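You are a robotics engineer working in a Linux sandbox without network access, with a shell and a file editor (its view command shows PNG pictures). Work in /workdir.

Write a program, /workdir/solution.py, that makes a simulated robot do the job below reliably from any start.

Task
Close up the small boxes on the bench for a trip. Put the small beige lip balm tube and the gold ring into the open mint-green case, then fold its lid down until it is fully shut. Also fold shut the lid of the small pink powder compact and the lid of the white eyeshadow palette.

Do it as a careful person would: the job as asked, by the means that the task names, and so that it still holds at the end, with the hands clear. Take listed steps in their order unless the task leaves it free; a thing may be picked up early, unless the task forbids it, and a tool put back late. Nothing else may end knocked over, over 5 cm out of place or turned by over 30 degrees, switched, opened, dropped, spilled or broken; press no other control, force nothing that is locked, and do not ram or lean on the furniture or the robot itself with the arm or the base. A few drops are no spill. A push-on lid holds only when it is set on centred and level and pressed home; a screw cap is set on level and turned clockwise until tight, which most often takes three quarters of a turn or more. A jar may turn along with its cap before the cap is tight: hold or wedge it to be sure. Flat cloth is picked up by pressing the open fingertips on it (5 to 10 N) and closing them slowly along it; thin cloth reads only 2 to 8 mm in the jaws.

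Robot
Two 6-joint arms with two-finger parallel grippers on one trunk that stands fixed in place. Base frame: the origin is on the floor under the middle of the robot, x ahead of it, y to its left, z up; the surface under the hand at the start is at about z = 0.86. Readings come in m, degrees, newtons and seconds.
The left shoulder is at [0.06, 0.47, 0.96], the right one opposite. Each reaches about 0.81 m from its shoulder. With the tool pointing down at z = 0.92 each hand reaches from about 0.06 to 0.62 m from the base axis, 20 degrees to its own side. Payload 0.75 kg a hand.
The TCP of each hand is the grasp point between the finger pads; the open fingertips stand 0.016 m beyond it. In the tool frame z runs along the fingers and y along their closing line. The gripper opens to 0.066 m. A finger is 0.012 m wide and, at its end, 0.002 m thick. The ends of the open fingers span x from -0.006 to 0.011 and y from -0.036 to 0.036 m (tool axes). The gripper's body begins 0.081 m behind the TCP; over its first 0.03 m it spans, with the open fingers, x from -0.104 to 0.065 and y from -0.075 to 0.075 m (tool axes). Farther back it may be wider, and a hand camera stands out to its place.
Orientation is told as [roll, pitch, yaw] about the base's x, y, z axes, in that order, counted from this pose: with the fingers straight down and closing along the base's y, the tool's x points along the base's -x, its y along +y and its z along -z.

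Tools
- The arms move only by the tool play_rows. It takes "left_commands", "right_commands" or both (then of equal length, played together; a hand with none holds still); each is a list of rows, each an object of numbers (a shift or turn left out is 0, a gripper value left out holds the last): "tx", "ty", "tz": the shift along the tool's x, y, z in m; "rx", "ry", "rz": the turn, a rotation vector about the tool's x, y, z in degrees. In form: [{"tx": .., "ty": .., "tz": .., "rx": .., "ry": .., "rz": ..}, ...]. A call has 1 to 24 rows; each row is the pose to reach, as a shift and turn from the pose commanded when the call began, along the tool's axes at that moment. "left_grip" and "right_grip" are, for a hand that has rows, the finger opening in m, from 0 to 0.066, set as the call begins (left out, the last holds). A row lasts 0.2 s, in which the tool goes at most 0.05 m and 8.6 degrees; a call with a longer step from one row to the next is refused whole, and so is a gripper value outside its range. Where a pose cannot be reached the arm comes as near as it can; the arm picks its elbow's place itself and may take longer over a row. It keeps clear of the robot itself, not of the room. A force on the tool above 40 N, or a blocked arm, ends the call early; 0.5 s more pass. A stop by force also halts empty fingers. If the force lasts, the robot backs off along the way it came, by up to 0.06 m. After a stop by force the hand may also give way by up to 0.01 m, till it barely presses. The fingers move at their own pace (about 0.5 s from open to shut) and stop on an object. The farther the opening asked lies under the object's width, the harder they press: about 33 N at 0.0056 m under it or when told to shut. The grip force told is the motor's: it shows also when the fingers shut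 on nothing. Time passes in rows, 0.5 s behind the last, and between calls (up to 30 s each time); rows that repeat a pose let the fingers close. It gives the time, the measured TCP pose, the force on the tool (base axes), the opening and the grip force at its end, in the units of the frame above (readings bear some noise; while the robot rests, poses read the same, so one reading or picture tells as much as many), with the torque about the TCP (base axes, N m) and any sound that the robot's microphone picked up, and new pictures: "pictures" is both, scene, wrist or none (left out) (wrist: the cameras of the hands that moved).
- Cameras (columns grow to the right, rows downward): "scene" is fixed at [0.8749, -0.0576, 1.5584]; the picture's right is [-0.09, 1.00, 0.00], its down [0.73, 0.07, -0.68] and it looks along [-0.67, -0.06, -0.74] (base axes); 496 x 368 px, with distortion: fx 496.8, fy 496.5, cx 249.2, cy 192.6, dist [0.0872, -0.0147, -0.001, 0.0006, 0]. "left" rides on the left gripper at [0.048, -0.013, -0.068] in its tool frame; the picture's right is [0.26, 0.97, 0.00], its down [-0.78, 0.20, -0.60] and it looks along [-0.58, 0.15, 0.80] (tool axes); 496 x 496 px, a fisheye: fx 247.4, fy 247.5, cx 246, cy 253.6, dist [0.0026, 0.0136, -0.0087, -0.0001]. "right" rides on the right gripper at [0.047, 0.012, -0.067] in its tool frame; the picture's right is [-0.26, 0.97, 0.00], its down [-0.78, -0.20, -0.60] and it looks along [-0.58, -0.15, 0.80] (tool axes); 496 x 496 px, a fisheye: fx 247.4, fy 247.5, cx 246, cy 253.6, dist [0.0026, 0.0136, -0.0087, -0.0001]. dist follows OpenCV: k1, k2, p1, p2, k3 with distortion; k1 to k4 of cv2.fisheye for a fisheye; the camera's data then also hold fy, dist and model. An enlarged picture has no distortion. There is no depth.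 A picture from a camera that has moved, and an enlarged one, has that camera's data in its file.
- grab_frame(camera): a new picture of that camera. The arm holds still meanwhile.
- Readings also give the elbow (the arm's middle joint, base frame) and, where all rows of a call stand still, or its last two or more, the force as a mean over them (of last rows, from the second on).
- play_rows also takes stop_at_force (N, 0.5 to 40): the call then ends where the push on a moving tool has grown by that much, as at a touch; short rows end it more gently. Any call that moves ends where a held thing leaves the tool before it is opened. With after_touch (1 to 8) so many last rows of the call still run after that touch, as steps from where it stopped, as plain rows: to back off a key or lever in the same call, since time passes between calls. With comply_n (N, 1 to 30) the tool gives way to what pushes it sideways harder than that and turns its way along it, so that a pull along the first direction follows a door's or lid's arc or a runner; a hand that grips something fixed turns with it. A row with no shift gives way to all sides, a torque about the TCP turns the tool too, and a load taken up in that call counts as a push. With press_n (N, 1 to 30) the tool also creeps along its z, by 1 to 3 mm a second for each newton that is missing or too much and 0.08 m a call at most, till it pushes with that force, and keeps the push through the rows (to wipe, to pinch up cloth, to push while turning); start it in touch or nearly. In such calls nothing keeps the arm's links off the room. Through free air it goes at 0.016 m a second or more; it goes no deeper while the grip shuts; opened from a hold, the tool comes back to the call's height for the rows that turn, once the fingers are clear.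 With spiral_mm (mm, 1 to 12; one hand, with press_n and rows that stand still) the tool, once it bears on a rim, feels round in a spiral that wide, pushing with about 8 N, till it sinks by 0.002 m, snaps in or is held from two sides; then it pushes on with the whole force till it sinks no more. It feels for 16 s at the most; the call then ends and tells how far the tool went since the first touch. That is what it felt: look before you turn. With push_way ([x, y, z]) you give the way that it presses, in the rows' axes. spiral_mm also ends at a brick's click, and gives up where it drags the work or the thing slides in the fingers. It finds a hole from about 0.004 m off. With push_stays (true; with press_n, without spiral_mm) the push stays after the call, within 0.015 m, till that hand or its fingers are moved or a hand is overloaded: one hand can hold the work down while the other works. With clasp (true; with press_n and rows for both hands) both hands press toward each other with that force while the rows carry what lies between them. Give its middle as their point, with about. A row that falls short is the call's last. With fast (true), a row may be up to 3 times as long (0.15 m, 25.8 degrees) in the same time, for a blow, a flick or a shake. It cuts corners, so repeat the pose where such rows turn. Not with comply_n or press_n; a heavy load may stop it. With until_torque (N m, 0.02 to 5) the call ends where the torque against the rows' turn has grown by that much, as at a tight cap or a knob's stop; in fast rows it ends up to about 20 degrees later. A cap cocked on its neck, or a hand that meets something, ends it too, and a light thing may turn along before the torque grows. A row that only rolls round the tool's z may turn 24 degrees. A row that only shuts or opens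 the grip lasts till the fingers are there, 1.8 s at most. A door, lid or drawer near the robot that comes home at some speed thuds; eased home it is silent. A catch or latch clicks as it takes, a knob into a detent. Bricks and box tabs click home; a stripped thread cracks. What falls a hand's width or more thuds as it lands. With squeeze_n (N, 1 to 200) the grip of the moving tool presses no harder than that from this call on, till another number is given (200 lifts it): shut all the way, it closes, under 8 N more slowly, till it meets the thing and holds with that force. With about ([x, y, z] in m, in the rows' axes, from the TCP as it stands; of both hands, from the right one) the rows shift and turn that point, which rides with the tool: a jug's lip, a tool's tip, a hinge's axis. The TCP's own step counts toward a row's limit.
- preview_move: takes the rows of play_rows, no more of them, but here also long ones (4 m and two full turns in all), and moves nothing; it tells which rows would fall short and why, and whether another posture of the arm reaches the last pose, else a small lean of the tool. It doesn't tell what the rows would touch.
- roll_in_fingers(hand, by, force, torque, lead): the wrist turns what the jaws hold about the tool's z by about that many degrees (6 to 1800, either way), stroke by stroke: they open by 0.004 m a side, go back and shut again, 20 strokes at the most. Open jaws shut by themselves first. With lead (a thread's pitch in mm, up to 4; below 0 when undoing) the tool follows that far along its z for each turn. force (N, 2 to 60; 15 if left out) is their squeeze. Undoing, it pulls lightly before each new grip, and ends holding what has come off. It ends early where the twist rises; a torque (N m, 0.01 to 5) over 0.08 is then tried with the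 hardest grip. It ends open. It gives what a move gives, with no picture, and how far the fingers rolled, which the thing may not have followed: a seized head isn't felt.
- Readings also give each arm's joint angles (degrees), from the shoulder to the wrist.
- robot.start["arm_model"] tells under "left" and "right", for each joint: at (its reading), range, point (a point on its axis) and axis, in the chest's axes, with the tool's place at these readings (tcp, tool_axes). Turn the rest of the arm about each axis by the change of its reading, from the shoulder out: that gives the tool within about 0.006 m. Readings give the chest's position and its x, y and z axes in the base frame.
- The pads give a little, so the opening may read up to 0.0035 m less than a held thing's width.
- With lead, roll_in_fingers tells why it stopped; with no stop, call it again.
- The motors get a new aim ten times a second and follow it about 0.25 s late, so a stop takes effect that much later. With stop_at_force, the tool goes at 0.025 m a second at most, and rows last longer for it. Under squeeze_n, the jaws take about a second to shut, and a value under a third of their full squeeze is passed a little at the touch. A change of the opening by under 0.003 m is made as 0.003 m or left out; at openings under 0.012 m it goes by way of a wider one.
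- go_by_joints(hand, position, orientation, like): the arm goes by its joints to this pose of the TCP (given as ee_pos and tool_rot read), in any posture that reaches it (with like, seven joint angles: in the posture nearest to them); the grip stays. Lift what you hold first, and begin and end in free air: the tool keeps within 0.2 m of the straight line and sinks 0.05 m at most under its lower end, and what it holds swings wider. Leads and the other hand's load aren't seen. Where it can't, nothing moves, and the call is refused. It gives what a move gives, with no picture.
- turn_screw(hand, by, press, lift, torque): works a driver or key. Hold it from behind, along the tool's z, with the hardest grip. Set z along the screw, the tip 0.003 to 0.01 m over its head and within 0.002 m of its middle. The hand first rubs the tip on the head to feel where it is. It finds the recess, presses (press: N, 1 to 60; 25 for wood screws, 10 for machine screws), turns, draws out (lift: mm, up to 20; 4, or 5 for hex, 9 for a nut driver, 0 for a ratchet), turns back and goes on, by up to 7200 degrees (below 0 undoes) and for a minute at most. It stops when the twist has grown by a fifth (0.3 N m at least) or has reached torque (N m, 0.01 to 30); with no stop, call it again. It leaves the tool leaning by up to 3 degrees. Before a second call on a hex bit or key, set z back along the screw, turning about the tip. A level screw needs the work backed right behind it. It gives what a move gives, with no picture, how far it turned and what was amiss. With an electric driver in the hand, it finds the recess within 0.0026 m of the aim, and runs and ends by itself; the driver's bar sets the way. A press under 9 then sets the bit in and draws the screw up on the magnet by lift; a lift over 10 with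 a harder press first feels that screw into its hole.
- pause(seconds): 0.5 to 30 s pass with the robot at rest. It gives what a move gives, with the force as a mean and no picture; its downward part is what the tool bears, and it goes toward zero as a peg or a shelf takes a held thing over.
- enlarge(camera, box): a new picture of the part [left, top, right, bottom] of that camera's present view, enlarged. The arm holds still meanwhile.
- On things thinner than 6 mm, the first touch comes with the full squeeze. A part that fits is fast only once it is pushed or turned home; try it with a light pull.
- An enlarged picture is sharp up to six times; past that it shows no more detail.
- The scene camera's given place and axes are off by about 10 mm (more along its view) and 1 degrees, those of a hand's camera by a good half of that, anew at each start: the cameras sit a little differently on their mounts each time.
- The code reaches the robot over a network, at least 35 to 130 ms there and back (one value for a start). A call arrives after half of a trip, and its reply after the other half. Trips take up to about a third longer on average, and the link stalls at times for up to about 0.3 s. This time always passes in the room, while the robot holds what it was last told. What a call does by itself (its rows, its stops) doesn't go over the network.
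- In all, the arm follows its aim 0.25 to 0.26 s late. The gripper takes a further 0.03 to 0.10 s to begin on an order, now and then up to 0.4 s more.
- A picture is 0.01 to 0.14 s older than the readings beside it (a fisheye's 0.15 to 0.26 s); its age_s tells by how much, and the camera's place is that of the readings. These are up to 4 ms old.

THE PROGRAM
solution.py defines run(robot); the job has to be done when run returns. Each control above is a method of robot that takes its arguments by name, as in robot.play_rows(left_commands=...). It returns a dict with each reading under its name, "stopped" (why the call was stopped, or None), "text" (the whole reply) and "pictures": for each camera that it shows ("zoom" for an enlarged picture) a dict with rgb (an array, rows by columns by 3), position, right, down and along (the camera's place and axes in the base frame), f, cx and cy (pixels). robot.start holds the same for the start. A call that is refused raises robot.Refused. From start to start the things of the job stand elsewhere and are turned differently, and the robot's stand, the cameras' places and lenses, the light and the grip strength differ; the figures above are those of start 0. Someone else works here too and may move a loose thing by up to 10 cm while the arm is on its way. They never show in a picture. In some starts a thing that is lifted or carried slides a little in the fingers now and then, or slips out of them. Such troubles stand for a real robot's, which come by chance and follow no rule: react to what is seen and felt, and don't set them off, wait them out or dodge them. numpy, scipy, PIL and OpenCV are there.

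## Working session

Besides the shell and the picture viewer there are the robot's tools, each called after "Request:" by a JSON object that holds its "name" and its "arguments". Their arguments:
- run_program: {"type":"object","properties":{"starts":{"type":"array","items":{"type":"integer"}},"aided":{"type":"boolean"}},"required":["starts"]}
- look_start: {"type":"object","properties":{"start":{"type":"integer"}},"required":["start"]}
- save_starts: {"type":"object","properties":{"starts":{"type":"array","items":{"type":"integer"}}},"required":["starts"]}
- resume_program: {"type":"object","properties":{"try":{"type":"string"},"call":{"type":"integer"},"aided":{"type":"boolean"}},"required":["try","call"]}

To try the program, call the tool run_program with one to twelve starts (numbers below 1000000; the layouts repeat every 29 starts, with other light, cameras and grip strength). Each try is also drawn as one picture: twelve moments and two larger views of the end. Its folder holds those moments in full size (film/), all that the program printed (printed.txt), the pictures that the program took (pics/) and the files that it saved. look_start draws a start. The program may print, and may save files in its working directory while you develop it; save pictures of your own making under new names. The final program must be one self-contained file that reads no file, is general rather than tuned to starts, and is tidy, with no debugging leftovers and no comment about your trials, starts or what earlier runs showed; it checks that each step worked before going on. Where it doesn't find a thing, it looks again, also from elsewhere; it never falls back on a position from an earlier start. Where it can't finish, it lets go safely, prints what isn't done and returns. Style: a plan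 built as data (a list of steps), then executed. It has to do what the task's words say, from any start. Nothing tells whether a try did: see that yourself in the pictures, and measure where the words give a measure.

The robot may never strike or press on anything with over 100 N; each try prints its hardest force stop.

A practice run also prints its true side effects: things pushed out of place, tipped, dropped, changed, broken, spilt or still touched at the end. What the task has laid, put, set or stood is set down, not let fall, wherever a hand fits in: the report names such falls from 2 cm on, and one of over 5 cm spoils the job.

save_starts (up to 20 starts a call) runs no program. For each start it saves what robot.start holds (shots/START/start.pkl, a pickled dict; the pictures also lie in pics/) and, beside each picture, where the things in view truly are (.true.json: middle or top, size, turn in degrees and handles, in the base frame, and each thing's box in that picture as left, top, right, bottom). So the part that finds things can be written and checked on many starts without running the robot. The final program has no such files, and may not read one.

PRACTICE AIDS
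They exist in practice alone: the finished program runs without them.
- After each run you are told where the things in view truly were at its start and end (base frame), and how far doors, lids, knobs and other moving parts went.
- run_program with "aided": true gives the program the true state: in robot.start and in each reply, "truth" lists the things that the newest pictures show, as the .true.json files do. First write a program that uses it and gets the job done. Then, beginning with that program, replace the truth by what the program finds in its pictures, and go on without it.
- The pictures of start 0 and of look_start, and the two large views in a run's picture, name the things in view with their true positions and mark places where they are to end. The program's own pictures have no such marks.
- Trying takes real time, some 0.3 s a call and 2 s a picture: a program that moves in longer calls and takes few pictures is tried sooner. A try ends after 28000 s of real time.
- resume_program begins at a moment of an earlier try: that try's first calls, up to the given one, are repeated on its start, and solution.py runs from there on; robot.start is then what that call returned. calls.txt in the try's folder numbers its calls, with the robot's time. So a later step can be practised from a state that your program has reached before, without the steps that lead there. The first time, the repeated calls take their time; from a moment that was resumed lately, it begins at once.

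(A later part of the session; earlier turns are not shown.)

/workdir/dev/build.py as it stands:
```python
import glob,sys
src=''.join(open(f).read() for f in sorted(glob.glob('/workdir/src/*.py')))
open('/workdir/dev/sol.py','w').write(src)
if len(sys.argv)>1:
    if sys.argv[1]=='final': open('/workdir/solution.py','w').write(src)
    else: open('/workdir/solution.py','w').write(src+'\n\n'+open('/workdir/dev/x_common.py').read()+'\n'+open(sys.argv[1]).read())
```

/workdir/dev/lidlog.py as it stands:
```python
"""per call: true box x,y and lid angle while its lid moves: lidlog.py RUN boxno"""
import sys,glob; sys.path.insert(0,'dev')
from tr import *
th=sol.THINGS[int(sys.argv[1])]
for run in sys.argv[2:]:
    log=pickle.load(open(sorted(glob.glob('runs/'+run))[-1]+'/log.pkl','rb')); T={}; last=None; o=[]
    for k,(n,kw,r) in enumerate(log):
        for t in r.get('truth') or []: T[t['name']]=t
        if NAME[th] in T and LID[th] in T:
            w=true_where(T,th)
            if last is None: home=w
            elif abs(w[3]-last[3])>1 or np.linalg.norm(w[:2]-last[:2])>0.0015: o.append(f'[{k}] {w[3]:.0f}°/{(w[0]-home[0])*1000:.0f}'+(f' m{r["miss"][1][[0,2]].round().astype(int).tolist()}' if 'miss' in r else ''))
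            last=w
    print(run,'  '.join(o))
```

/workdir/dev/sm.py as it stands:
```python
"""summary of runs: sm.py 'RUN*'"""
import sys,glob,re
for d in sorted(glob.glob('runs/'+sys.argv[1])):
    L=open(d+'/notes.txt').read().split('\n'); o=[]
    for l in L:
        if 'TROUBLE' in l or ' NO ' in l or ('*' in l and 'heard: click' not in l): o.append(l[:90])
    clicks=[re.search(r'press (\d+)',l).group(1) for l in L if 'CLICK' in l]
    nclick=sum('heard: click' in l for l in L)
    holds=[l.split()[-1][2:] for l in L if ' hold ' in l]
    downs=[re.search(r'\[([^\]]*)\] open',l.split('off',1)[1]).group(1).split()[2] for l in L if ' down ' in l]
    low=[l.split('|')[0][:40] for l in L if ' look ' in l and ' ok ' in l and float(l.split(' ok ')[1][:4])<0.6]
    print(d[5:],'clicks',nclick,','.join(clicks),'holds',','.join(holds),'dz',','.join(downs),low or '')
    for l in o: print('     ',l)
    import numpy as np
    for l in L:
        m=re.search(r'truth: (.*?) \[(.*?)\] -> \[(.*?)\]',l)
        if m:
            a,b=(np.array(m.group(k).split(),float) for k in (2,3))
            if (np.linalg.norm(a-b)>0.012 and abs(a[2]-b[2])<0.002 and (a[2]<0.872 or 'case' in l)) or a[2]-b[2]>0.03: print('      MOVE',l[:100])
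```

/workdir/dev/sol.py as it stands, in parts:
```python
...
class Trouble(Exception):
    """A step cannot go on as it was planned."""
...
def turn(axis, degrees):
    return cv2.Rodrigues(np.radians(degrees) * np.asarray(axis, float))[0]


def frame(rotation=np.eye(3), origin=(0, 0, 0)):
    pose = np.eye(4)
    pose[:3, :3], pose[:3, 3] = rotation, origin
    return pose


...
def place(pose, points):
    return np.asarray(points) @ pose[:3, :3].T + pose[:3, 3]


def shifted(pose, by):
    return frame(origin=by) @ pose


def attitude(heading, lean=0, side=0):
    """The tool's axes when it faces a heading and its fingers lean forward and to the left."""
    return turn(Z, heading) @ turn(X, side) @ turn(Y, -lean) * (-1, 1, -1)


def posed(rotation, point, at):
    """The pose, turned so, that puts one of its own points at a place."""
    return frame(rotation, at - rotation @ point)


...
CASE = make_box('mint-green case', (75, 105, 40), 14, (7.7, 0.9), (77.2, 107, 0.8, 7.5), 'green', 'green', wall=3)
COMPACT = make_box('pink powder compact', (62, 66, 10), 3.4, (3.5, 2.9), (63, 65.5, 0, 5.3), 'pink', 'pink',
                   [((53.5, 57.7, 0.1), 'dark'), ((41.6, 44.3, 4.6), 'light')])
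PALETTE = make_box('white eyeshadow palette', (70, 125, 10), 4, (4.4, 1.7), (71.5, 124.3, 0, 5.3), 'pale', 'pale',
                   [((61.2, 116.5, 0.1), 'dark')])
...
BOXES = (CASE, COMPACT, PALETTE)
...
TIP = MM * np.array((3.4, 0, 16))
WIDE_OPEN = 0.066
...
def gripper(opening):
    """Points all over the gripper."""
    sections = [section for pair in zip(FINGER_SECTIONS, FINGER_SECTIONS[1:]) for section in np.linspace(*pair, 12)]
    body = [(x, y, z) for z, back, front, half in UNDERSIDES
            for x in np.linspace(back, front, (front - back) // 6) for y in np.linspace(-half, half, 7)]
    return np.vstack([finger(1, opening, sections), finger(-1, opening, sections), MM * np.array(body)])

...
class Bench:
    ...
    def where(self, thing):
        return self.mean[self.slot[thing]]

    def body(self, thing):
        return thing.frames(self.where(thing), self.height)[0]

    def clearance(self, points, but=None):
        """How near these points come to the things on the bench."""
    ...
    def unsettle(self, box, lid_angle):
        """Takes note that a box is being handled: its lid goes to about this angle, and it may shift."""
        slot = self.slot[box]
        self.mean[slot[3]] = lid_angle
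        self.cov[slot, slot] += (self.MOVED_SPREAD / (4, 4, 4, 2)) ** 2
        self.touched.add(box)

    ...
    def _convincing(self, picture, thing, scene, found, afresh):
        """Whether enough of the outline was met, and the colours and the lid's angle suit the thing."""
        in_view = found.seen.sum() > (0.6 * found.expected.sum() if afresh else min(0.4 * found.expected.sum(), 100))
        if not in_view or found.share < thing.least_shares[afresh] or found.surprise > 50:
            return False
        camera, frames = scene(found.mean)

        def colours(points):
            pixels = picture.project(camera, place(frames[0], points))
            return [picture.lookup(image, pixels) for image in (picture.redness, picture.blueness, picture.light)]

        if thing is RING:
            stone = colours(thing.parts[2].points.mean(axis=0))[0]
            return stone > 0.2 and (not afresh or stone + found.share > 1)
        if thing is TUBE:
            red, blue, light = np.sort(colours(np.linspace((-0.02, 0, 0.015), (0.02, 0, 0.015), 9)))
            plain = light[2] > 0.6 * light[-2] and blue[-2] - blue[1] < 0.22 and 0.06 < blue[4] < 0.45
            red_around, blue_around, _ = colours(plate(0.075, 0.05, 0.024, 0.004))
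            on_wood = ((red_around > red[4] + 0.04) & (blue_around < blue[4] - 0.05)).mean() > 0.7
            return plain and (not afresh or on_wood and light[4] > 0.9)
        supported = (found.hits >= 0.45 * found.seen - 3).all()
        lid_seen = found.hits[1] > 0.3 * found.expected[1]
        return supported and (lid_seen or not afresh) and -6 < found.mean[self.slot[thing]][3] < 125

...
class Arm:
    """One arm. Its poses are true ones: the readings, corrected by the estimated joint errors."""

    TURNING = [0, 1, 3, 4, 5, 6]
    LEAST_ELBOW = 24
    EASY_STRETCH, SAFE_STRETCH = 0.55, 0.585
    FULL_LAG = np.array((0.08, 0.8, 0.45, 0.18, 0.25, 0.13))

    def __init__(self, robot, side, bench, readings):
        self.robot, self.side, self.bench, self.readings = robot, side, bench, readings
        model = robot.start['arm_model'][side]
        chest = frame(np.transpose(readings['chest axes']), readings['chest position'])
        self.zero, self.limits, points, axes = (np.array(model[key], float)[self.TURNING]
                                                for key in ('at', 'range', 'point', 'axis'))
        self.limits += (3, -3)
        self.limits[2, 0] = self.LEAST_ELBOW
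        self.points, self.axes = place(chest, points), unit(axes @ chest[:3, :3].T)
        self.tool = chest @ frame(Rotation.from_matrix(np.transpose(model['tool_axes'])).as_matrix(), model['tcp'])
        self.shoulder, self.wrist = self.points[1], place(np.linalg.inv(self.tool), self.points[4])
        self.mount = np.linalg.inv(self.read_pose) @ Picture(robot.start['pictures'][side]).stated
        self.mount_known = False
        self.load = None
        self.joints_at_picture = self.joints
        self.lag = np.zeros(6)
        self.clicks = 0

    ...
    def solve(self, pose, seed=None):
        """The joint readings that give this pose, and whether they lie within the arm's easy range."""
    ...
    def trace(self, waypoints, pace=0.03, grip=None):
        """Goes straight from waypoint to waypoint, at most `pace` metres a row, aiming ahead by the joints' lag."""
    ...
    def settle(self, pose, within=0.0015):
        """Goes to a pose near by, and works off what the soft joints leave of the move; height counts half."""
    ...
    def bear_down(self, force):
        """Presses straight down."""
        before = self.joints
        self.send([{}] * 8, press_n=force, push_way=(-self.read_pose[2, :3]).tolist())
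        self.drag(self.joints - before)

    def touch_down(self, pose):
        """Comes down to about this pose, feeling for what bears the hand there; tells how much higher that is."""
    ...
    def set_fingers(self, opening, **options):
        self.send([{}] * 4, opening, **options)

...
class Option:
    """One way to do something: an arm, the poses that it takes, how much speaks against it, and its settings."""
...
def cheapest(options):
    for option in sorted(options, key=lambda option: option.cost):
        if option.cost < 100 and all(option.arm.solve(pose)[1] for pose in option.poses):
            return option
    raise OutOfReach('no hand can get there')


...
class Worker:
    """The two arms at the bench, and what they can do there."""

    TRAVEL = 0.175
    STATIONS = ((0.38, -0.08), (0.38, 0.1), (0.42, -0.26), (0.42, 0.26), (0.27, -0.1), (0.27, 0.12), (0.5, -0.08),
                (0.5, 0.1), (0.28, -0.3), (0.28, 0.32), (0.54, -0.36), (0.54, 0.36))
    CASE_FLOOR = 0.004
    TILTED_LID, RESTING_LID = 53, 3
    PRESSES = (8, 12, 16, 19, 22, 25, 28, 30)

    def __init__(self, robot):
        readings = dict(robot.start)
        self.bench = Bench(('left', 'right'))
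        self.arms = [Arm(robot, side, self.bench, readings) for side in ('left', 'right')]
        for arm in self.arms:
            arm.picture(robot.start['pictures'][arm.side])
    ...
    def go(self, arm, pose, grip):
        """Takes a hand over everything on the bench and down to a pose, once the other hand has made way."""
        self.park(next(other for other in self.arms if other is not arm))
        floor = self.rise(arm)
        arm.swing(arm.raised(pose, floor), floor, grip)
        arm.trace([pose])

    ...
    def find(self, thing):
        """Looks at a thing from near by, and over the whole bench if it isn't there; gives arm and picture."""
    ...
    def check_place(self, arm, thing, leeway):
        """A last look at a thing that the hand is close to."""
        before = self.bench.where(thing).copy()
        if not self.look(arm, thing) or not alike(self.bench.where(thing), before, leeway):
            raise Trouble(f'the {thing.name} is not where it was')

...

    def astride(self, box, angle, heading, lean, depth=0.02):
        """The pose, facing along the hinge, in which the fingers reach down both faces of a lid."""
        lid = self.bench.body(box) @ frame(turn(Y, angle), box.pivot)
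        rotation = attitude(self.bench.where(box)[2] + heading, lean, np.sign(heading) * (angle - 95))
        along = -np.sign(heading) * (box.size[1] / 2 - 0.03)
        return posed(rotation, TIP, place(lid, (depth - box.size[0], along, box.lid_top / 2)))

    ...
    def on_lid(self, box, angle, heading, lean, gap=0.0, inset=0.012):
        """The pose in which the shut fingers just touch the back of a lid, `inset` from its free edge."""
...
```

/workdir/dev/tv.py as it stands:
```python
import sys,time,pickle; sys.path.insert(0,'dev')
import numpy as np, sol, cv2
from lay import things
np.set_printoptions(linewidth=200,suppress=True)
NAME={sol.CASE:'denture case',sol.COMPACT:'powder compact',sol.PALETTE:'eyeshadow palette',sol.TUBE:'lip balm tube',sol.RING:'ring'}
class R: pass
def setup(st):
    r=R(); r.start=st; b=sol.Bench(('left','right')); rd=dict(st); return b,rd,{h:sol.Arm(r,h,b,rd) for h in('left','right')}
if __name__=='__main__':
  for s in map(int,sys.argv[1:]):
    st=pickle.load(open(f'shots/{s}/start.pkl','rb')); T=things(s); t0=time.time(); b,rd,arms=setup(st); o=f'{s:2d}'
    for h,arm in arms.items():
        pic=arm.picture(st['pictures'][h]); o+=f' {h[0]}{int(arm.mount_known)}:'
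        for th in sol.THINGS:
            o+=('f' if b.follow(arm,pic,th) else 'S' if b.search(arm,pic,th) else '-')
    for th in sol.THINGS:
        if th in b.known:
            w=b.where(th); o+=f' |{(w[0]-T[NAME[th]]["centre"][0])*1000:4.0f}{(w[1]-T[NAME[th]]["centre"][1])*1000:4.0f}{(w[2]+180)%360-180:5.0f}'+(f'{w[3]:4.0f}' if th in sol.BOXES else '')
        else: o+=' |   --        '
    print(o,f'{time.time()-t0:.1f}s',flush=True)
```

View /workdir/dev/m.png

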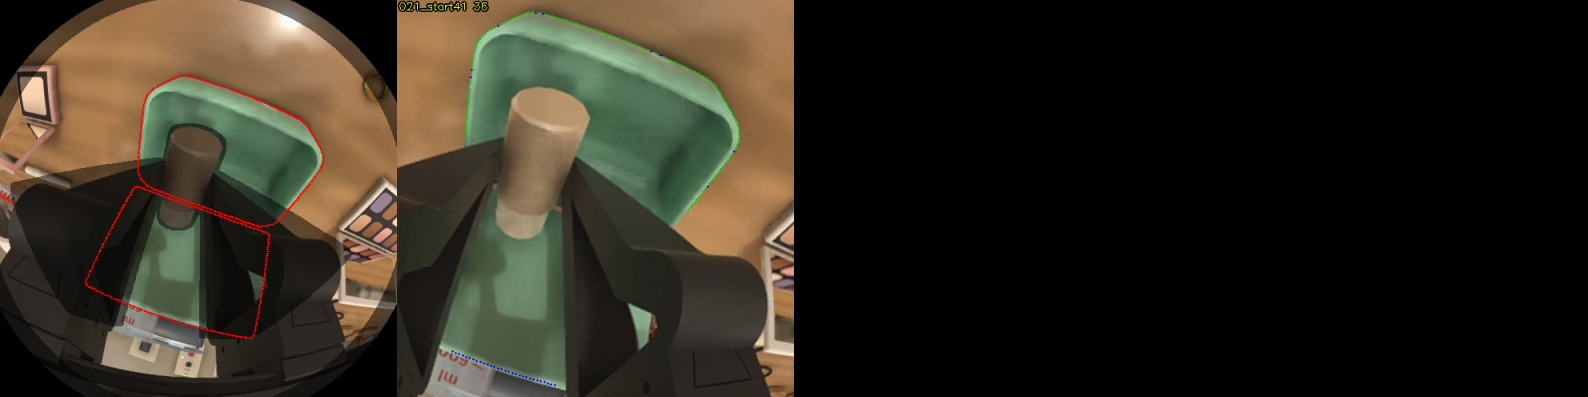

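```bash
cd /workdir && python3 - <<'EOF'
import sys,pickle; sys.path.insert(0,'dev')
import numpy as np, sol
from sol import *
class R: pass
r=R(); r.start=pickle.load(open('runs/021_start51/log.pkl','rb'))[0][2]
w=Worker(r); b=w.bench
def put(x,y):
    for t,d in ((CASE,0),(COMPACT,-.2),(PALETTE,.2)): b.mean[b.slot[t]]=(x,y+d,0,100); b.known.add(t)
st=lambda a,p: np.linalg.norm(place(p,a.wrist)-a.shoulder)
for x,y in ((.51,-.045),(.51,0),(.55,0),(.35,0)):
    put(x,y); print(x,y)
    a=w.arms[1]
    for lean in (30,40,50,60,70):
        P=[w.astride(CASE,100,90,lean,depth=-.025),w.astride(CASE,100,90,lean),w.astride(CASE,70,90,lean)]
        print('  tilt',lean,[round(st(a,p),3) for p in P],[a.solve(p)[1] for p in P],[round(b.clearance(place(p,gripper(.03)),CASE),3) for p in P],a.solve(P[0])[0].round())
    for h,lean in ((30,31),(30,45),(45,45),(30,52)):
        P=[shifted(w.on_lid(CASE,100,h,lean,gap=.01),Z*.03),w.on_lid(CASE,70,h,lean),w.on_lid(CASE,0,h,lean)]
        print('  fold',h,lean,[round(st(a,p),3) for p in P],[a.solve(p)[1] for p in P],[round(b.clearance(place(p,gripper(0)),CASE),3) for p in P],a.solve(P[2])[0].round())
print(a.limits.T)
EOF
```

```text
0.51 -0.045
  tilt 30 [np.float64(0.644), np.float64(0.624), np.float64(0.519)] [False, False, True] [1.0, 1.0, 1.0] [ 30.  61.   6.  27. 100. -51.]
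  tilt 40 [np.float64(0.622), np.float64(0.602), np.float64(0.503)] [False, True, True] [1.0, np.float64(0.061), np.float64(0.053)] [ 27.  60.  10.  36.  92. -54.]
  tilt 50 [np.float64(0.601), np.float64(0.582), np.float64(0.492)] [True, True, True] [np.float64(0.081), np.float64(0.046), np.float64(0.041)] [ 25.  54.  26.  47.  81. -63.]
  tilt 60 [np.float64(0.581), np.float64(0.564), np.float64(0.487)] [True, True, True] [np.float64(0.066), np.float64(0.027), np.float64(0.025)] [ 23.  48.  44.  59.  72. -76.]
  tilt 70 [np.float64(0.565), np.float64(0.55), np.float64(0.488)] [True, True, True] [np.float64(0.048), np.float64(0.018), np.float64(0.017)] [ 21.  46.  54.  72.  68. -88.]
  fold 30 31 [np.float64(0.621), np.float64(0.572), np.float64(0.516)] [False, True, True] [1.0, 1.0, 1.0] [ 48.  32.  75. -13.  44.  25.]
  fold 30 45 [np.float64(0.633), np.float64(0.527), np.float64(0.47)] [False, True, True] [1.0, 1.0, 1.0] [ 50.  27.  90. -36.  24.  48.]
  fold 45 45 [np.float64(0.62), np.float64(0.523), np.float64(0.463)] [False, True, True] [1.0, 1.0, 1.0] [45. 26. 92. -0. 18.  0.]
  fold 30 52 [np.float64(0.616), np.float64(0.508), np.float64(0.449)] [False, True, True] [1.0, 1.0, 1.0] [ 51.  26.  96. -63.  18.  75.]
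0.51 0
  tilt 30 [np.float64(0.666), np.float64(0.646), np.float64(0.546)] [False, False, True] [1.0, 1.0, 1.0] [ 33.  62.   6.  25.  97. -49.]
  tilt 40 [np.float64(0.642), np.float64(0.623), np.float64(0.528)] [False, False, True] [1.0, np.float64(0.061), np.float64(0.053)] [ 31.  63.   6.  34.  91. -50.]
  tilt 50 [np.float64(0.62), np.float64(0.602), np.float64(0.516)] [False, True, True] [np.float64(0.081), np.float64(0.046), np.float64(0.041)] [ 29.  50.  36.  45.  74. -63.]
  tilt 60 [np.float64(0.6), np.float64(0.583), np.float64(0.509)] [True, True, True] [np.float64(0.066), np.float64(0.027), np.float64(0.025)] [ 27.  56.  28.  56.  73. -66.]
  tilt 70 [np.float64(0.582), np.float64(0.568), np.float64(0.508)] [True, True, True] [np.float64(0.048), np.float64(0.018), np.float64(0.017)] [ 26.  52.  43.  70.  66. -81.]
  fold 30 31 [np.float64(0.649), np.float64(0.602), np.float64(0.549)] [False, True, True] [1.0, 1.0, 1.0] [ 52.  40.  61. -14.  51.  28.]
  fold 30 45 [np.float64(0.659), np.float64(0.557), np.float64(0.504)] [False, True, True] [1.0, 1.0, 1.0] [ 53.  33.  79. -34.  30.  47.]
  fold 45 45 [np.float64(0.644), np.float64(0.551), np.float64(0.495)] [False, True, True] [1.0, 1.0, 1.0] [49. 32. 82. -7. 22.  9.]
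  fold 30 52 [np.float64(0.642), np.float64(0.539), np.float64(0.484)] [False, True, True] [1.0, 1.0, 1.0] [ 54.  32.  85. -55.  23.  69.]
0.55 0
  tilt 30 [np.float64(0.698), np.float64(0.679), np.float64(0.576)] [False, False, True] [1.0, 1.0, 1.0] [ 31.  46.  40.  25.  77. -58.]
  tilt 40 [np.float64(0.675), np.float64(0.657), np.float64(0.559)] [False, False, True] [1.0, np.float64(0.061), np.float64(0.053)] [ 29.  64.   6.  33.  91. -52.]
  tilt 50 [np.float64(0.654), np.float64(0.636), np.float64(0.548)] [False, False, True] [np.float64(0.081), np.float64(0.046), np.float64(0.041)] [ 27.  66.   6.  43.  85. -55.]
  tilt 60 [np.float64(0.634), np.float64(0.619), np.float64(0.542)] [False, False, True] [np.float64(0.066), np.float64(0.027), np.float64(0.025)] [ 25.  68.   6.  53.  79. -58.]
  tilt 70 [np.float64(0.618), np.float64(0.604), np.float64(0.543)] [False, False, True] [np.float64(0.048), np.float64(0.018), np.float64(0.017)] [ 24.  56.  36.  68.  67. -78.]
  fold 30 31 [np.float64(0.678), np.float64(0.628), np.float64(0.574)] [False, False, True] [1.0, 1.0, 1.0] [ 48.  46.  49. -11.  56.  22.]
  fold 30 45 [np.float64(0.69), np.float64(0.584), np.float64(0.528)] [False, True, True] [1.0, 1.0, 1.0] [ 50.  38.  70. -27.  32.  38.]
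  fold 45 45 [np.float64(0.676), np.float64(0.58), np.float64(0.522)] [False, True, True] [1.0, 1.0, 1.0] [45. 37. 72. -1. 26.  1.]
  fold 30 52 [np.float64(0.673), np.float64(0.565), np.float64(0.508)] [False, True, True] [1.0, 1.0, 1.0] [ 50.  36.  77. -45.  23.  56.]
0.35 0
  tilt 30 [np.float64(0.549), np.float64(0.527), np.float64(0.445)] [True, True, True] [1.0, 1.0, 1.0] [ 43.  30.  61.  26.  72. -50.]
  tilt 40 [np.float64(0.52), np.float64(0.499), np.float64(0.42)] [True, True, True] [1.0, np.float64(0.061), np.float64(0.053)] [ 41.  25.  73.  37.  62. -60.]
  tilt 50 [np.float64(0.493), np.float64(0.473), np.float64(0.399)] [True, True, True] [np.float64(0.081), np.float64(0.046), np.float64(0.041)] [ 38.  22.  82.  51.  55. -73.]
  tilt 60 [np.float64(0.468), np.float64(0.45), np.float64(0.385)] [True, True, True] [np.float64(0.066), np.float64(0.027), np.float64(0.025)] [ 36.  21.  90.  68.  51. -89.]
  tilt 70 [np.float64(0.447), np.float64(0.432), np.float64(0.378)] [True, True, True] [np.float64(0.048), np.float64(0.018), np.float64(0.017)] [  35.   22.   96.   86.   52. -105.]
  fold 30 31 [np.float64(0.55), np.float64(0.513), np.float64(0.47)] [True, True, True] [1.0, 1.0, 1.0] [ 68.  23.  89. -26.  45.  53.]
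  fold 30 45 [np.float64(0.547), np.float64(0.471), np.float64(0.431)] [True, True, True] [1.0, 1.0, 1.0] [ 71.  20. 101. -54.  35.  81.]
  fold 45 45 [np.float64(0.528), np.float64(0.456), np.float64(0.411)] [True, True, True] [1.0, 1.0, 1.0] [ 66.  17. 106. -48.  20.  61.]
  fold 30 52 [np.float64(0.529), np.float64(0.453), np.float64(0.413)] [True, True, True] [1.0, 1.0, 1.0] [ 73.  20. 105. -73.  34.  99.]
[[-172. -101.   24. -172. -102. -172.]
 [ 172.   67.  175.  172.  123.  172.]]
```

```bash
cd /workdir && python3 - <<'EOF'
p='src/60_work.py'; s=open(p).read()
a=s.index("    def astride(self"); 
s=s[:a]+'''    def astride(self, box, angle, heading, lean, short=0.0):
        """The pose, facing along the hinge, in which the fingers reach down both faces of a lid, or `short` of it."""
        lid = self.bench.body(box) @ frame(turn(Y, angle), box.pivot)
        rotation = attitude(self.bench.where(box)[2] + heading, lean, np.sign(heading) * (angle - 95))
        along = -np.sign(heading) * (box.size[1] / 2 - 0.03)
        return posed(rotation, TIP + Z * short, place(lid, (0.02 - box.size[0], along, box.lid_top / 2)))

    def tilt(self, box):
        """Leads a lid past the upright between the fingers. Pushed from behind, a light box would slide instead.

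        Far out, the fingers open wider and meet the lid ahead of where it stands, which saves some reach.
        """
        options = []
        for arm, ahead, *how in product(self.arms, (0, 12), (90, -90), (10, 20, 30, 40, 50, 60)):
            poses = [self.astride(box, angle, *how, short)
                     for angle, short in product((self.bench.where(box)[3] - ahead, self.TILTED_LID), (0.06, 0))]
            crowding = max(self.crowding(pose, gripper(WIDE_OPEN), but=box) for pose in poses)
            options.append(Option(arm, poses, ahead / 5 + (how[1] / 20) ** 2 + crowding, (ahead, *how)))
        choice = self.choose(box, options)
        arm, (ahead, *how) = choice.arm, choice.how
        self.go(arm, choice.poses[0], WIDE_OPEN)
        self.check_place(arm, box, 0.02)
        angle = self.bench.where(box)[3] - ahead
        arm.set_fingers(0.06 if ahead else 0.03)
        arm.settle(self.astride(box, angle, *how, short=0.04), within=0.003)
        self.bench.unsettle(box, self.TILTED_LID)
        arm.settle(self.astride(box, angle, *how), within=0.002)
        arm.set_fingers(box.lid_top + 0.001)
        arm.trace([self.astride(box, angle, *how) for angle in np.linspace(angle, self.TILTED_LID, 7)[1:]], 0.007)
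        arm.set_fingers(0.03)
        arm.trace([self.astride(box, self.TILTED_LID, *how, short=0.06)], pace=0.012)

    def on_lid(self, box, angle, heading, lean):
        """The pose in which the shut fingers just touch a lid at its free edge."""
        lid = self.bench.body(box) @ frame(turn(Y, angle), box.pivot)
        rotation = attitude(self.bench.where(box)[2] + heading, lean)
        pose = posed(rotation, TIP, place(lid, (0.012 - box.size[0], 0, box.lid_top)))
        points = place(np.linalg.inv(lid) @ pose, gripper(0))
        over_lid = (points[:, 0] > -box.size[0] - 0.003) & (np.abs(points[:, 1]) < box.size[1] / 2)
        return shifted(pose, lid[:3, 2] * (box.lid_top - points[over_lid, 2].min()))

    def reach_over(self, box, leans):
        """Brings shut fingers over a lid, the earlier leans preferred; gives the arm, its heading and its lean."""
        options = []
        for arm, *how in product(self.arms, range(-60, 61, 15), leans):
            poses = [shifted(self.on_lid(box, self.bench.where(box)[3], *how), Z * 0.035), self.on_lid(box, 0, *how)]
            crowding = max(self.crowding(pose, gripper(0), but=box) for pose in poses)
            options.append(Option(arm, poses, (how[0] / 35) ** 2 + leans.index(how[1]) / 2 + crowding, tuple(how)))
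        choice = self.choose(box, options)
        self.go(choice.arm, choice.poses[0], 0)
        self.check_place(choice.arm, box, 0.02)
        return choice.arm, choice.how

    def fold(self, box):
        """Leads a lid down till it rests on the catch. Flat fingers push on its edge from above, so the box stays."""
        arm, how = self.reach_over(box, leans=(42, 48, 36, 30))
        poses = [self.on_lid(box, angle, *how) for angle in np.linspace(self.bench.where(box)[3], self.RESTING_LID, 15)]
        self.bench.unsettle(box, self.RESTING_LID)
        arm.settle(shifted(poses[0], Z * 0.012), within=0.002)
        for first in (0, 5, 10):
            arm.trace(poses[first:first + 5], pace=0.007)
        arm.trace([shifted(arm.pose, Z * 0.035)], pace=0.012)

    def press(self, box):
        """Presses a lid harder and harder near its free edge, till the catch clicks."""
        arm, how = self.reach_over(box, leans=(10, 17, 24, 31))
        pose, clicks = self.on_lid(box, self.RESTING_LID, *how), arm.clicks
        self.bench.unsettle(box, 0)
        if arm.touch_down(pose) > 0.012:
            raise Trouble(f'something keeps the lid of the {box.name} up')
        for force in self.PRESSES:
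            if arm.clicks == clicks:
                arm.bear_down(force)
        arm.trace([shifted(pose, Z * 0.035)], pace=0.012)

    def shut(self, box):
        if self.bench.where(box)[3] > self.TILTED_LID + 12:
            with suppress(OutOfReach):
                self.tilt(box)
        clicks = [arm.clicks for arm in self.arms]
        try:
            if self.bench.where(box)[3] > self.RESTING_LID + 7:
                self.fold(box)
            if clicks == [arm.clicks for arm in self.arms]:
                self.press(box)
        finally:
            if clicks != [arm.clicks for arm in self.arms]:
                self.latched.add(box)

    def is_shut(self, box):
        """Whether its catch was heard and its lid is seen to be down."""
        self.find(box)
        return box in self.latched and self.bench.where(box)[3] < self.RESTING_LID + 1
'''
s=s.replace("TILTED_LID, RESTING_LID = 53, 3","TILTED_LID, RESTING_LID = 70, 3")
open(p,'w').write(s)
p='src/50_arm.py'; s=open(p).read()
s=s.replace("    LEAST_ELBOW = 24\n","    LEAST_BENDS = {2: 24, 4: 20}\n")
s=s.replace("        self.limits[2, 0] = self.LEAST_ELBOW\n","        self.limits[list(self.LEAST_BENDS), 0] = list(self.LEAST_BENDS.values())\n")
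s=s.replace("    LEAST_BENDS = {2: 24, 4: 20}\n","    LEAST_ELBOW, LEAST_WRIST = 24, 20\n").replace("        self.limits[list(self.LEAST_BENDS), 0] = list(self.LEAST_BENDS.values())\n","        self.limits[[2, 4], 0] = self.LEAST_ELBOW, self.LEAST_WRIST\n")
open(p,'w').write(s)
p='src/40_bench.py'; s=open(p).read()
s=s.replace("supported = (found.hits >= 0.45 * found.seen - 3).all()","supported = (found.hits >= 0.45 * found.seen - (3 if afresh else 0.08 * found.expected)).all()")
open(p,'w').write(s)
EOF
python3 dev/build.py dev/x0.py; cat > dev/plan.py <<'EOF'
"""which lid options are chosen over a grid of case places"""
import sys,pickle; sys.path.insert(0,'dev')
import numpy as np, sol
from sol import *
class R: pass
r=R(); r.start=pickle.load(open('runs/021_start51/log.pkl','rb'))[0][2]
w=Worker(r); b=w.bench
class Got(Exception): pass
def choose(thing,options):
    c=cheapest(options); raise Got(f'{c.arm.side[0]}{c.how}{c.cost:.0f}'.replace(' ',''))
w.choose=choose
for x,y in ((.3,0),(.35,0),(.35,.1),(.45,0),(.51,-.045),(.51,.05),(.51,0),(.55,0),(.58,0)):
    for t,d in ((CASE,0),(COMPACT,-.2),(PALETTE,.2)): b.mean[b.slot[t]]=(x,y+d,0,100); b.known.add(t)
    o=f'{x} {y}'
    for t in BOXES:
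        o+=' |'
        for f,a in ((w.tilt,100),(w.fold,74),(w.press,3)):
            b.mean[b.slot[t][3]]=a
            try: f(t)
            except (Got,OutOfReach) as e: o+=' '+str(e)[:16]
    print(o)
EOF
python3 dev/plan.py
```

```text
0.3 0 | l(0,-90,20)1 l(0,42)0 l(0,10)0 | r(0,90,10)0 r(0,42)0 r(0,10)0 | l(0,90,10)0 l(0,42)0 l(0,10)0
0.35 0 | l(0,-90,20)2 l(0,42)0 l(-15,10)0 | r(0,90,10)0 r(0,42)0 r(0,10)0 | l(0,-90,10)0 l(0,42)0 l(0,10)0
0.35 0.1 | l(0,-90,10)0 l(0,42)0 l(0,10)0 | r(0,90,10)0 r(0,42)0 r(0,10)0 | l(0,90,10)0 l(0,42)0 l(0,10)0
0.45 0 | l(12,-90,30)5 l(-15,48)1 l(-15,24)2 | r(0,90,10)0 r(0,42)0 r(0,10)0 | l(0,-90,10)0 l(0,42)0 l(0,10)0
0.51 -0.045 | r(12,90,40)7 r(15,48)1 r(15,24)2 | r(0,90,20)2 r(0,42)0 r(0,10)0 | l(12,-90,10)3 l(0,42)0 l(0,10)0
0.51 0.05 | l(12,-90,40)7 l(-15,42)1 l(-15,24)1 | r(12,90,20)3 r(0,42)0 r(0,10)0 | l(0,-90,20)2 l(0,42)0 l(0,10)0
0.51 0 | l(12,-90,50)9 l(-30,48)2 l(-30,31)2 | r(0,90,30)3 r(0,42)0 r(0,10)0 | l(12,-90,10)3 l(0,42)0 l(0,10)0
0.55 0 | l(12,-90,60)15 l(-30,48)5 l(-30,31)5 | r(12,90,20)4 r(0,42)0 r(0,10)0 | l(12,-90,20)4 l(0,42)0 l(0,10)0
0.58 0 | no hand can get  no hand can get  no hand can get  | r(12,90,30)6 r(0,42)0 r(0,17)0 | l(12,-90,30)6 l(0,42)0 l(0,10)0
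```

Request:
{"name": "run_program", "arguments": {"starts": [51,58,14], "aided": true}}

```text
start 51: the program ran to its end; ended at 320 s after 207 calls; force stops 0; side effects: none; picture: runs/022_start51/film.png
truly, at the start (base frame, m): lip balm tube middle [0.4, -0.132, 0.87], turned -90.0 degrees; denture case middle [0.5, -0.05, 0.88], turned -90.0 degrees; ring middle [0.408, 0.03, 0.863], turned -90.0 degrees; denture case lid middle [0.548, -0.05, 0.938], turned to 100.0 degrees (shut 0.0, open 105.0); pink powder compact lid middle [0.539, -0.25, 0.901], turned to 100.0 degrees (shut 0.0, open 115.0); white eyeshadow palette lid middle [0.544, 0.15, 0.905], turned to 100.0 degrees (shut 0.0, open 115.0); eyeshadow palette middle [0.5, 0.15, 0.865], turned -90.0 degrees; powder compact middle [0.5, -0.25, 0.865], turned -90.0 degrees; straightening brush middle [0.649, 0.125, 0.877], turned -84.0 degrees
truly, at the end (base frame, m): denture case middle [0.493, -0.059, 0.88], turned -92.0 degrees; denture case lid middle [0.492, -0.059, 0.904], turned to -0.0 degrees (shut 0.0, open 105.0); pink powder compact lid middle [0.488, -0.252, 0.873], turned to -0.0 degrees (shut 0.0, open 115.0); white eyeshadow palette lid middle [0.497, 0.151, 0.873], turned to -0.0 degrees (shut 0.0, open 115.0); powder compact middle [0.489, -0.252, 0.865], turned -87.0 degrees; eyeshadow palette middle [0.498, 0.151, 0.865], turned -89.0 degrees; curling wand middle [0.645, 0.485, 0.877], turned 93.0 degrees
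truly, parts that move: denture case lid turns from 0 (shut) to 105 (open) degrees: 100 at the start, -0 to 100.1 on the way, -0 at the end; pink powder compact lid turns from 0 (shut) to 115 (open) degrees: 100 at the start, -0 to 100.3 on the way, -0 at the end; white eyeshadow palette lid turns from 0 (shut) to 115 (open) degrees: 100 at the start, -0 to 100 on the way, -0 at the end; curling wand switch slides from 0 (shut) to 12 (open) mm: -0 at the start, -0 to -0 on the way, -0 at the end; ultrasonic start button slides from 0 (shut) to 3 (open) mm: -0 at the start, -0 to -0 on the way, -0 at the end; straightening brush switch slides from 0 (shut) to 12 (open) mm: 0 at the start, 0 to 0 on the way, 0 at the end; wax warmer dial turns from 0 (shut) to 140 (open) degrees: 0 at the start, 0 to 0 on the way, 0 at the end; ultrasonic cleaner lid turns from 0 (shut) to 100 (open) degrees: -0 at the start, -0 to -0 on the way, -0 at the end
All done.

start 58: the program ran to its end; ended at 339 s after 214 calls; force stops 0; side effects: none; picture: runs/022_start58/film.png
truly, at the start (base frame, m): lip balm tube middle [0.4, -0.182, 0.87], turned -90.0 degrees; denture case middle [0.5, -0.1, 0.88], turned -90.0 degrees; ring middle [0.408, -0.02, 0.863], turned -90.0 degrees; denture case lid middle [0.548, -0.1, 0.938], turned to 100.0 degrees (shut 0.0, open 105.0); pink powder compact lid middle [0.539, -0.3, 0.901], turned to 100.0 degrees (shut 0.0, open 115.0); white eyeshadow palette lid middle [0.544, 0.1, 0.905], turned to 100.0 degrees (shut 0.0, open 115.0); powder compact middle [0.5, -0.3, 0.865], turned -90.0 degrees; eyeshadow palette middle [0.5, 0.1, 0.865], turned -90.0 degrees; measuring jug middle [0.668, -0.17, 0.925], turned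 -120.0 degrees; gel brush middle [0.625, -0.345, 0.865], turned -86.0 degrees; straightening brush switch middle [0.644, 0.13, 0.89], slid to 0.0 (shut 0.0, open 0.012); straightening brush middle [0.649, 0.075, 0.877], turned -84.0 degrees; honey wax tin middle [0.721, -0.344, 0.89], turned -110.0 degrees
truly, at the end (base frame, m): denture case middle [0.5, -0.099, 0.88], turned -93.0 degrees; denture case lid middle [0.499, -0.099, 0.904], turned to -0.0 degrees (shut 0.0, open 105.0); pink powder compact lid middle [0.492, -0.299, 0.873], turned to -0.0 degrees (shut 0.0, open 115.0); white eyeshadow palette lid middle [0.498, 0.101, 0.873], turned to -0.0 degrees (shut 0.0, open 115.0); powder compact middle [0.493, -0.299, 0.865], turned -89.0 degrees; curling wand middle [0.645, 0.435, 0.877], turned 93.0 degrees; gel brush middle [0.625, -0.345, 0.865], turned -86.0 degrees
truly, parts that move: denture case lid turns from 0 (shut) to 105 (open) degrees: 100 at the start, -0 to 100.1 on the way, -0 at the end; pink powder compact lid turns from 0 (shut) to 115 (open) degrees: 100 at the start, -0 to 100 on the way, -0 at the end; white eyeshadow palette lid turns from 0 (shut) to 115 (open) degrees: 100 at the start, -0 to 100 on the way, -0 at the end; straightening brush switch slides from 0 (shut) to 12 (open) mm: 0 at the start, 0 to 0 on the way, 0 at the end; wax warmer dial turns from 0 (shut) to 140 (open) degrees: 0 at the start, 0 to 0 on the way, 0 at the end; ultrasonic cleaner lid turns from 0 (shut) to 100 (open) degrees: -0 at the start, -0 to -0 on the way, -0 at the end; ultrasonic start button slides from 0 (shut) to 3 (open) mm: -0 at the start, -0 to -0 on the way, -0 at the end; buffing bit turns from 0 (shut) to 360 (open) degrees: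 0 at the start, 0 to 0 on the way, 0 at the end
All done.

start 14: the program ran to its end; ended at 355 s after 222 calls; force stops 0; side effects: none; picture: runs/022_start14/film.png
truly, at the start (base frame, m): lip balm tube middle [0.35, -0.132, 0.87], turned -90.0 degrees; denture case middle [0.45, -0.05, 0.88], turned -90.0 degrees; ring middle [0.358, 0.03, 0.863], turned -90.0 degrees; denture case lid middle [0.498, -0.05, 0.938], turned to 100.0 degrees (shut 0.0, open 105.0); pink powder compact lid middle [0.489, -0.25, 0.901], turned to 100.0 degrees (shut 0.0, open 115.0); white eyeshadow palette lid middle [0.494, 0.15, 0.905], turned to 100.0 degrees (shut 0.0, open 115.0); eyeshadow palette middle [0.45, 0.15, 0.865], turned -90.0 degrees; powder compact middle [0.45, -0.25, 0.865], turned -90.0 degrees; straightening brush middle [0.6, 0.125, 0.877], turned -84.0 degrees; straightening brush switch middle [0.594, 0.18, 0.89], slid to 0.0 (shut 0.0, open 0.012); measuring jug middle [0.618, -0.121, 0.925], turned -120.0 degrees; gel brush middle [0.575, -0.295, 0.865], turned -86.0 degrees
truly, at the end (base frame, m): denture case middle [0.454, -0.049, 0.88], turned -93.0 degrees; denture case lid middle [0.453, -0.049, 0.904], turned to -0.0 degrees (shut 0.0, open 105.0); pink powder compact lid middle [0.443, -0.251, 0.873], turned to -0.0 degrees (shut 0.0, open 115.0); white eyeshadow palette lid middle [0.443, 0.151, 0.873], turned to -0.0 degrees (shut 0.0, open 115.0); powder compact middle [0.444, -0.251, 0.865], turned -89.0 degrees; curling wand middle [0.595, 0.485, 0.877], turned 93.0 degrees; eyeshadow palette middle [0.444, 0.151, 0.865], turned -91.0 degrees; nail tip stand middle [0.6, -0.47, 0.873], turned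 -90.0 degrees; gel brush middle [0.575, -0.295, 0.865], turned -86.0 degrees; buffing bit middle [0.603, -0.555, 0.871], turned to 0.0 degrees (shut 0.0, open 360.0); nail buffer middle [0.589, -0.635, 0.872], turned 80.0 degrees; straightening brush switch middle [0.594, 0.18, 0.89], slid to 0.0 (shut 0.0, open 0.012)
truly, parts that move: denture case lid turns from 0 (shut) to 105 (open) degrees: 100 at the start, -0 to 100.1 on the way, -0 at the end; pink powder compact lid turns from 0 (shut) to 115 (open) degrees: 100 at the start, -0 to 100 on the way, -0 at the end; white eyeshadow palette lid turns from 0 (shut) to 115 (open) degrees: 100 at the start, -0 to 100 on the way, -0 at the end; straightening brush switch slides from 0 (shut) to 12 (open) mm: 0 at the start, 0 to 0 on the way, 0 at the end; curling wand switch slides from 0 (shut) to 12 (open) mm: -0 at the start, -0 to -0 on the way, -0 at the end; buffing bit turns from 0 (shut) to 360 (open) degrees: 0 at the start, 0 to 0 on the way, 0 at the end; nail buffer switch slides from 0 (shut) to 12 (open) mm: 0 at the start, 0 to 0 on the way, 0 at the end; ultrasonic cleaner lid turns from 0 (shut) to 100 (open) degrees: -0 at the start, -0 to -0 on the way, -0 at the end
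put the ring into the case: the gold ring is not where it was
All done.
```

```bash
cd /workdir
python3 dev/sm.py '022*'; for b in 0 1 2; do python3 dev/lidlog.py $b 022_start51 022_start58 022_start14 | sed 's/ m\[[^]]*\]//g'; done; grep -h -e 'tilt' -e reach_over runs/022_start51/notes.txt; grep -B6 -A8 TROUBLE runs/022_start14/notes.txt | cut -c1-120
```

```text
022_start14 clicks 3 16,16 holds 0218,0218,0218,0218 dz -0.8,0.3,2.3,-0.2,-0.7,3.4,4. 
      [55] TROUBLE the gold ring is not where it was
      [176] look r eyes NO 0.85F 3s h2.8
      MOVE [54]   truth: ring [0.358 0.03  0.863] -> [ 0.353 -0.03   0.863] yaw -87.0
      MOVE [56]   truth: ring [ 0.353 -0.03   0.863] -> [ 0.351 -0.062  0.863] yaw -88.0
022_start51 clicks 3 12,8,8 holds 0219,0219,0221,0221 dz 1.5,0.6,4.2,1.3,7.2,5.6,3.8 
022_start58 clicks 3 8,16,19 holds 0221,0219,023,023 dz -1.,-0.3,2.2,-0.5,4.4,2.3,0.8 
022_start51 [35] 100°/2  [36] 100°/-3  [75] 100°/-2  [94] 87°/-1  [95] 68°/-7  [104] 40°/-7  [105] 25°/-7  [106] 3°/-7  [114] 2°/-5  [116] -0°/-4  [117] -0°/-7
022_start58 [38] 100°/1  [78] 100°/2  [79] 100°/0  [96] 82°/6  [97] 69°/-1  [106] 41°/-2  [107] 23°/-2  [108] 3°/-2  [116] 2°/0  [118] -0°/0
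022_start14 [34] 100°/1  [87] 100°/2  [104] 82°/7  [105] 67°/3  [115] 46°/3  [116] 22°/3  [117] 5°/3  [118] 3°/3  [126] -0°/4
022_start51 [134] 71°/-7  [143] 43°/-8  [144] 21°/-9  [145] 3°/-9  [146] 4°/-11  [157] -0°/-9  [158] -0°/-11
022_start58 [137] 72°/-4  [146] 50°/-6  [147] 29°/-8  [148] 6°/-8  [149] 4°/-8  [162] 2°/-5  [163] -0°/-4  [164] -0°/-7
022_start14 [145] 74°/-5  [153] 49°/-5  [154] 24°/-7  [155] 3°/-7  [167] -0°/-4  [168] -0°/-6
022_start51 [177] 68°/-2  [186] 41°/-2  [187] 20°/-2  [188] 3°/-2  [189] 3°/-4  [200] -0°/-1
022_start58 [182] 87°/-1  [183] 68°/0  [191] 44°/0  [192] 24°/0  [193] 8°/0  [201] 6°/0  [202] 2°/1  [207] -0°/5  [208] -0°/-1
022_start14 [192] 99°/0  [193] 72°/-4  [201] 44°/-4  [202] 20°/-4  [203] 3°/-4  [204] 3°/-6  [215] -0°/-3  [216] -0°/-6
[84]   tilt: r (12, 90, 40) cost 6.7 awk 6.4
[97]   reach_over: r (15, 42) cost 0.3 awk 0.2
[107]   reach_over: r (15, 24) cost 1.2 awk 1.2
[125]   tilt: r (0, 90, 30) cost 2.4 awk 2.2
[136]   reach_over: r (0, 42) cost 0.0 awk 0.0
[146]   reach_over: r (0, 10) cost 0.0 awk 0.0
[167]   tilt: l (0, -90, 30) cost 2.5 awk 2.2
[179]   reach_over: l (0, 42) cost 0.0 awk 0.0
[189]   reach_over: l (0, 10) cost 0.0 awk 0.0
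[43]   contents {'lip balm tube': 18}
[48] look l ring ok 0.76 3s h1.5 |ring -2 3 h179
[48]   pick: r (-140, 18) cost 3.0 awk 3.0
[53] look r ring ok 0.84 0s h1.6 |ring -2 3 h180
[54]   truth: ring [0.358 0.03  0.863] -> [ 0.353 -0.03   0.863] yaw -87.0
[55] look r ring ok 0.74F 1s h1.6 |ring -2 7 h-176
[55] TROUBLE the gold ring is not where it was
[56]   truth: ring [ 0.353 -0.03   0.863] -> [ 0.351 -0.062  0.863] yaw -88.0
[59] look r dent ok 0.92 3s h1.3 |dent -4 6 h1 lid 99.1/100.1
[59]   contents {'lip balm tube': 18}
[63] look r ring ok 0.75 3s h1.3 |ring -1 4 h-177
[63]   pick: r (180, 18) cost 2.8 awk 2.8
[67] look r ring ok 0.75 0s h1.3 |ring -2 4 h-177
[69] look r ring ok 0.71 0s h1.2 |ring -1 4 h-177
[74]   down r off [0.  0.8 2.3] open 0.0483
```

```bash
cd /workdir && cat > dev/held.py <<'EOF'
"""drift of held things in the tool frame (read pose), per run"""
import sys,glob; sys.path.insert(0,'dev')
from tr import *
from scipy.spatial.transform import Rotation as R
for d in sorted(sum((glob.glob('runs/'+a) for a in sys.argv[1:]),[])):
    log=pickle.load(open(d+'/log.pkl','rb')); out=[]
    for name in ('lip balm tube','ring'):
        rel=[]
        for k,(n,kw,r) in enumerate(log):
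            t={t['name']:t for t in r.get('truth') or []}.get(name)
            if not t or n!='play_rows': continue
            for s in ('left','right'):
                if s+'_commands' in kw and 0.015<r[s+'_opening']<0.027 and np.linalg.norm(np.array(t['centre'])-r[s+'_ee_pos'])<0.05:
                    M=R.from_euler('xyz',r[s+'_tool_rot'],degrees=True).as_matrix()*(-1,1,-1)
                    rel.append(np.r_[1000*M.T@(np.array(t['centre'])-r[s+'_ee_pos']),1000*r[s+'_opening']])
        if rel: rel=np.array(rel); dd=np.diff(rel,axis=0); out.append(f'{name[:4]} total {(rel[-1]-rel[0]).round().astype(int).tolist()} jump {np.abs(dd).max(0).round().astype(int).tolist()}')
    print(d[5:],' | '.join(out))
EOF
python3 dev/held.py '01[89]*' '020*' '022*'; python3 - <<'EOF'
import pickle
log=pickle.load(open('/workdir/runs/022_start14/log.pkl','rb'))
print([t for t in log[30][2]['truth'] if t['name']=='lip balm tube'])
EOF
```

```text
018_start0 lip  total [2, 45, -13, 1] jump [3, 40, 6, 1] | ring total [0, -1, -5, 0] jump [1, 2, 5, 0]
018_start1 ring total [3, 1, 2, 0] jump [3, 1, 2, 0]
018_start16 lip  total [8, -36, -8, 0] jump [4, 37, 11, 0] | ring total [-1, 0, 0, 0] jump [1, 1, 1, 0]
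019_start1 lip  total [-4, 35, -6, 0] jump [6, 39, 19, 0] | ring total [-1, 1, -1, 0] jump [1, 1, 1, 0]
019_start10 lip  total [-9, 26, 2, 0] jump [9, 41, 23, 0] | ring total [-5, 1, 3, 0] jump [4, 1, 3, 0]
019_start4 lip  total [-4, 41, -5, 0] jump [3, 44, 8, 0] | ring total [4, 0, 1, 0] jump [3, 1, 1, 0]
019_start6 lip  total [-2, -21, -4, 0] jump [11, 34, 30, 3] | ring total [-1, 0, 1, 0] jump [1, 1, 1, 0]
019_start8 lip  total [-3, -32, -7, 0] jump [5, 40, 22, 0] | ring total [2, -1, 1, 0] jump [2, 1, 2, 0]
019_start9 lip  total [14, 26, -9, 0] jump [16, 41, 15, 0] | ring total [0, 2, 2, 0] jump [1, 2, 2, 0]
020_start12 lip  total [-6, 38, -7, 0] jump [13, 39, 9, 0] | ring total [4, 0, 2, 0] jump [3, 1, 4, 0]
020_start13 lip  total [4, 36, -6, 1] jump [8, 37, 19, 1] | ring total [0, 0, -1, 0] jump [1, 1, 1, 0]
020_start14 lip  total [2, 37, -7, 0] jump [3, 38, 7, 0] | ring total [2, -1, -1, 0] jump [1, 1, 1, 0]
020_start15 lip  total [1, 32, -4, 1] jump [3, 40, 20, 1] | ring total [-2, 1, -1, 0] jump [1, 1, 2, 0]
020_start17 lip  total [-2, 33, -5, 1] jump [10, 38, 23, 1] | ring total [-1, 1, 1, 0] jump [1, 1, 1, 0]
020_start19 lip  total [11, 38, -6, 0] jump [8, 40, 7, 0] | ring total [-1, 0, 0, 0] jump [1, 1, 1, 0]
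022_start14 lip  total [3, 37, -6, 0] jump [4, 37, 8, 0] | ring total [0, -1, 0, 0] jump [1, 1, 1, 0]
022_start51 lip  total [9, 44, -5, 0] jump [8, 36, 9, 0] | ring total [6, -2, -1, 0] jump [7, 2, 1, 0]
022_start58 lip  total [0, 44, -13, 1] jump [3, 38, 7, 1] | ring total [-1, -2, -5, 0] jump [1, 2, 4, 0]
[{'name': 'lip balm tube', 'centre': [0.451, -0.033, 0.888], 'size': [0.052, 0.023, 0.02], 'yaw': -180.0, 'tilt': 10, 'foot_top_z': [0.876, 0.9]}]
```

```bash
cd /workdir && python3 - <<'EOF'
s=open('dev/held.py').read()
s=s.replace("            for s in ('left','right'):\n","            if rel and r[side+'_opening']>0.027: break\n            for s in ('left','right'):\n").replace("                    M=R","                    side=s; M=R")
s=s.replace("jump {np.abs(dd).max(0).round().astype(int).tolist()}')","jump {np.abs(dd).max(0).round().astype(int).tolist()} tilt {t0}')").replace("rel.append(","t0=t.get('tilt'); rel.append(")
open('dev/held.py','w').write(s)
EOF
python3 dev/held.py '01[89]*' '020*' '022*' | cut -d'|' -f1
```

```text
018_start0 lip  total [4, 6, -3, 0] jump [3, 7, 2, 0] tilt 10 
018_start1 ring total [3, 1, 2, 0] jump [3, 1, 2, 0] tilt 10
018_start16 lip  total [5, -2, 0, 0] jump [3, 2, 1, 0] tilt 10 
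019_start1 lip  total [-4, 0, 0, 0] jump [6, 2, 1, 0] tilt 10 
019_start10 lip  total [-9, -9, 3, 0] jump [9, 8, 2, 0] tilt 9 
019_start4 lip  total [-4, -1, 0, 0] jump [3, 1, 1, 0] tilt 10 
019_start6 lip  total [-3, 9, -1, -3] jump [3, 8, 1, 3] tilt 19 
019_start8 lip  total [-4, 5, -4, 0] jump [4, 6, 3, 0] tilt 10 
019_start9 lip  total [5, -9, 1, 0] jump [4, 8, 1, 0] tilt 11 
020_start12 lip  total [-13, 1, -2, 0] jump [13, 1, 1, 0] tilt 10 
020_start13 lip  total [1, 2, 0, 0] jump [1, 2, 2, 0] tilt 5 
020_start14 lip  total [3, 1, -1, 0] jump [2, 2, 1, 0] tilt 10 
020_start15 lip  total [1, -6, 1, 0] jump [1, 4, 1, 0] tilt 11 
020_start17 lip  total [-5, -2, 0, 0] jump [6, 1, 1, 0] tilt 10 
020_start19 lip  total [8, 0, -2, 0] jump [8, 1, 1, 0] tilt 10 
022_start14 lip  total [2, 2, -1, 0] jump [3, 2, 1, 0] tilt 11 
022_start51 lip  total [6, 8, -4, 0] jump [7, 7, 2, 0] tilt 10 
022_start58 lip  total [4, 7, -3, 0] jump [3, 8, 2, 0] tilt 10 
```

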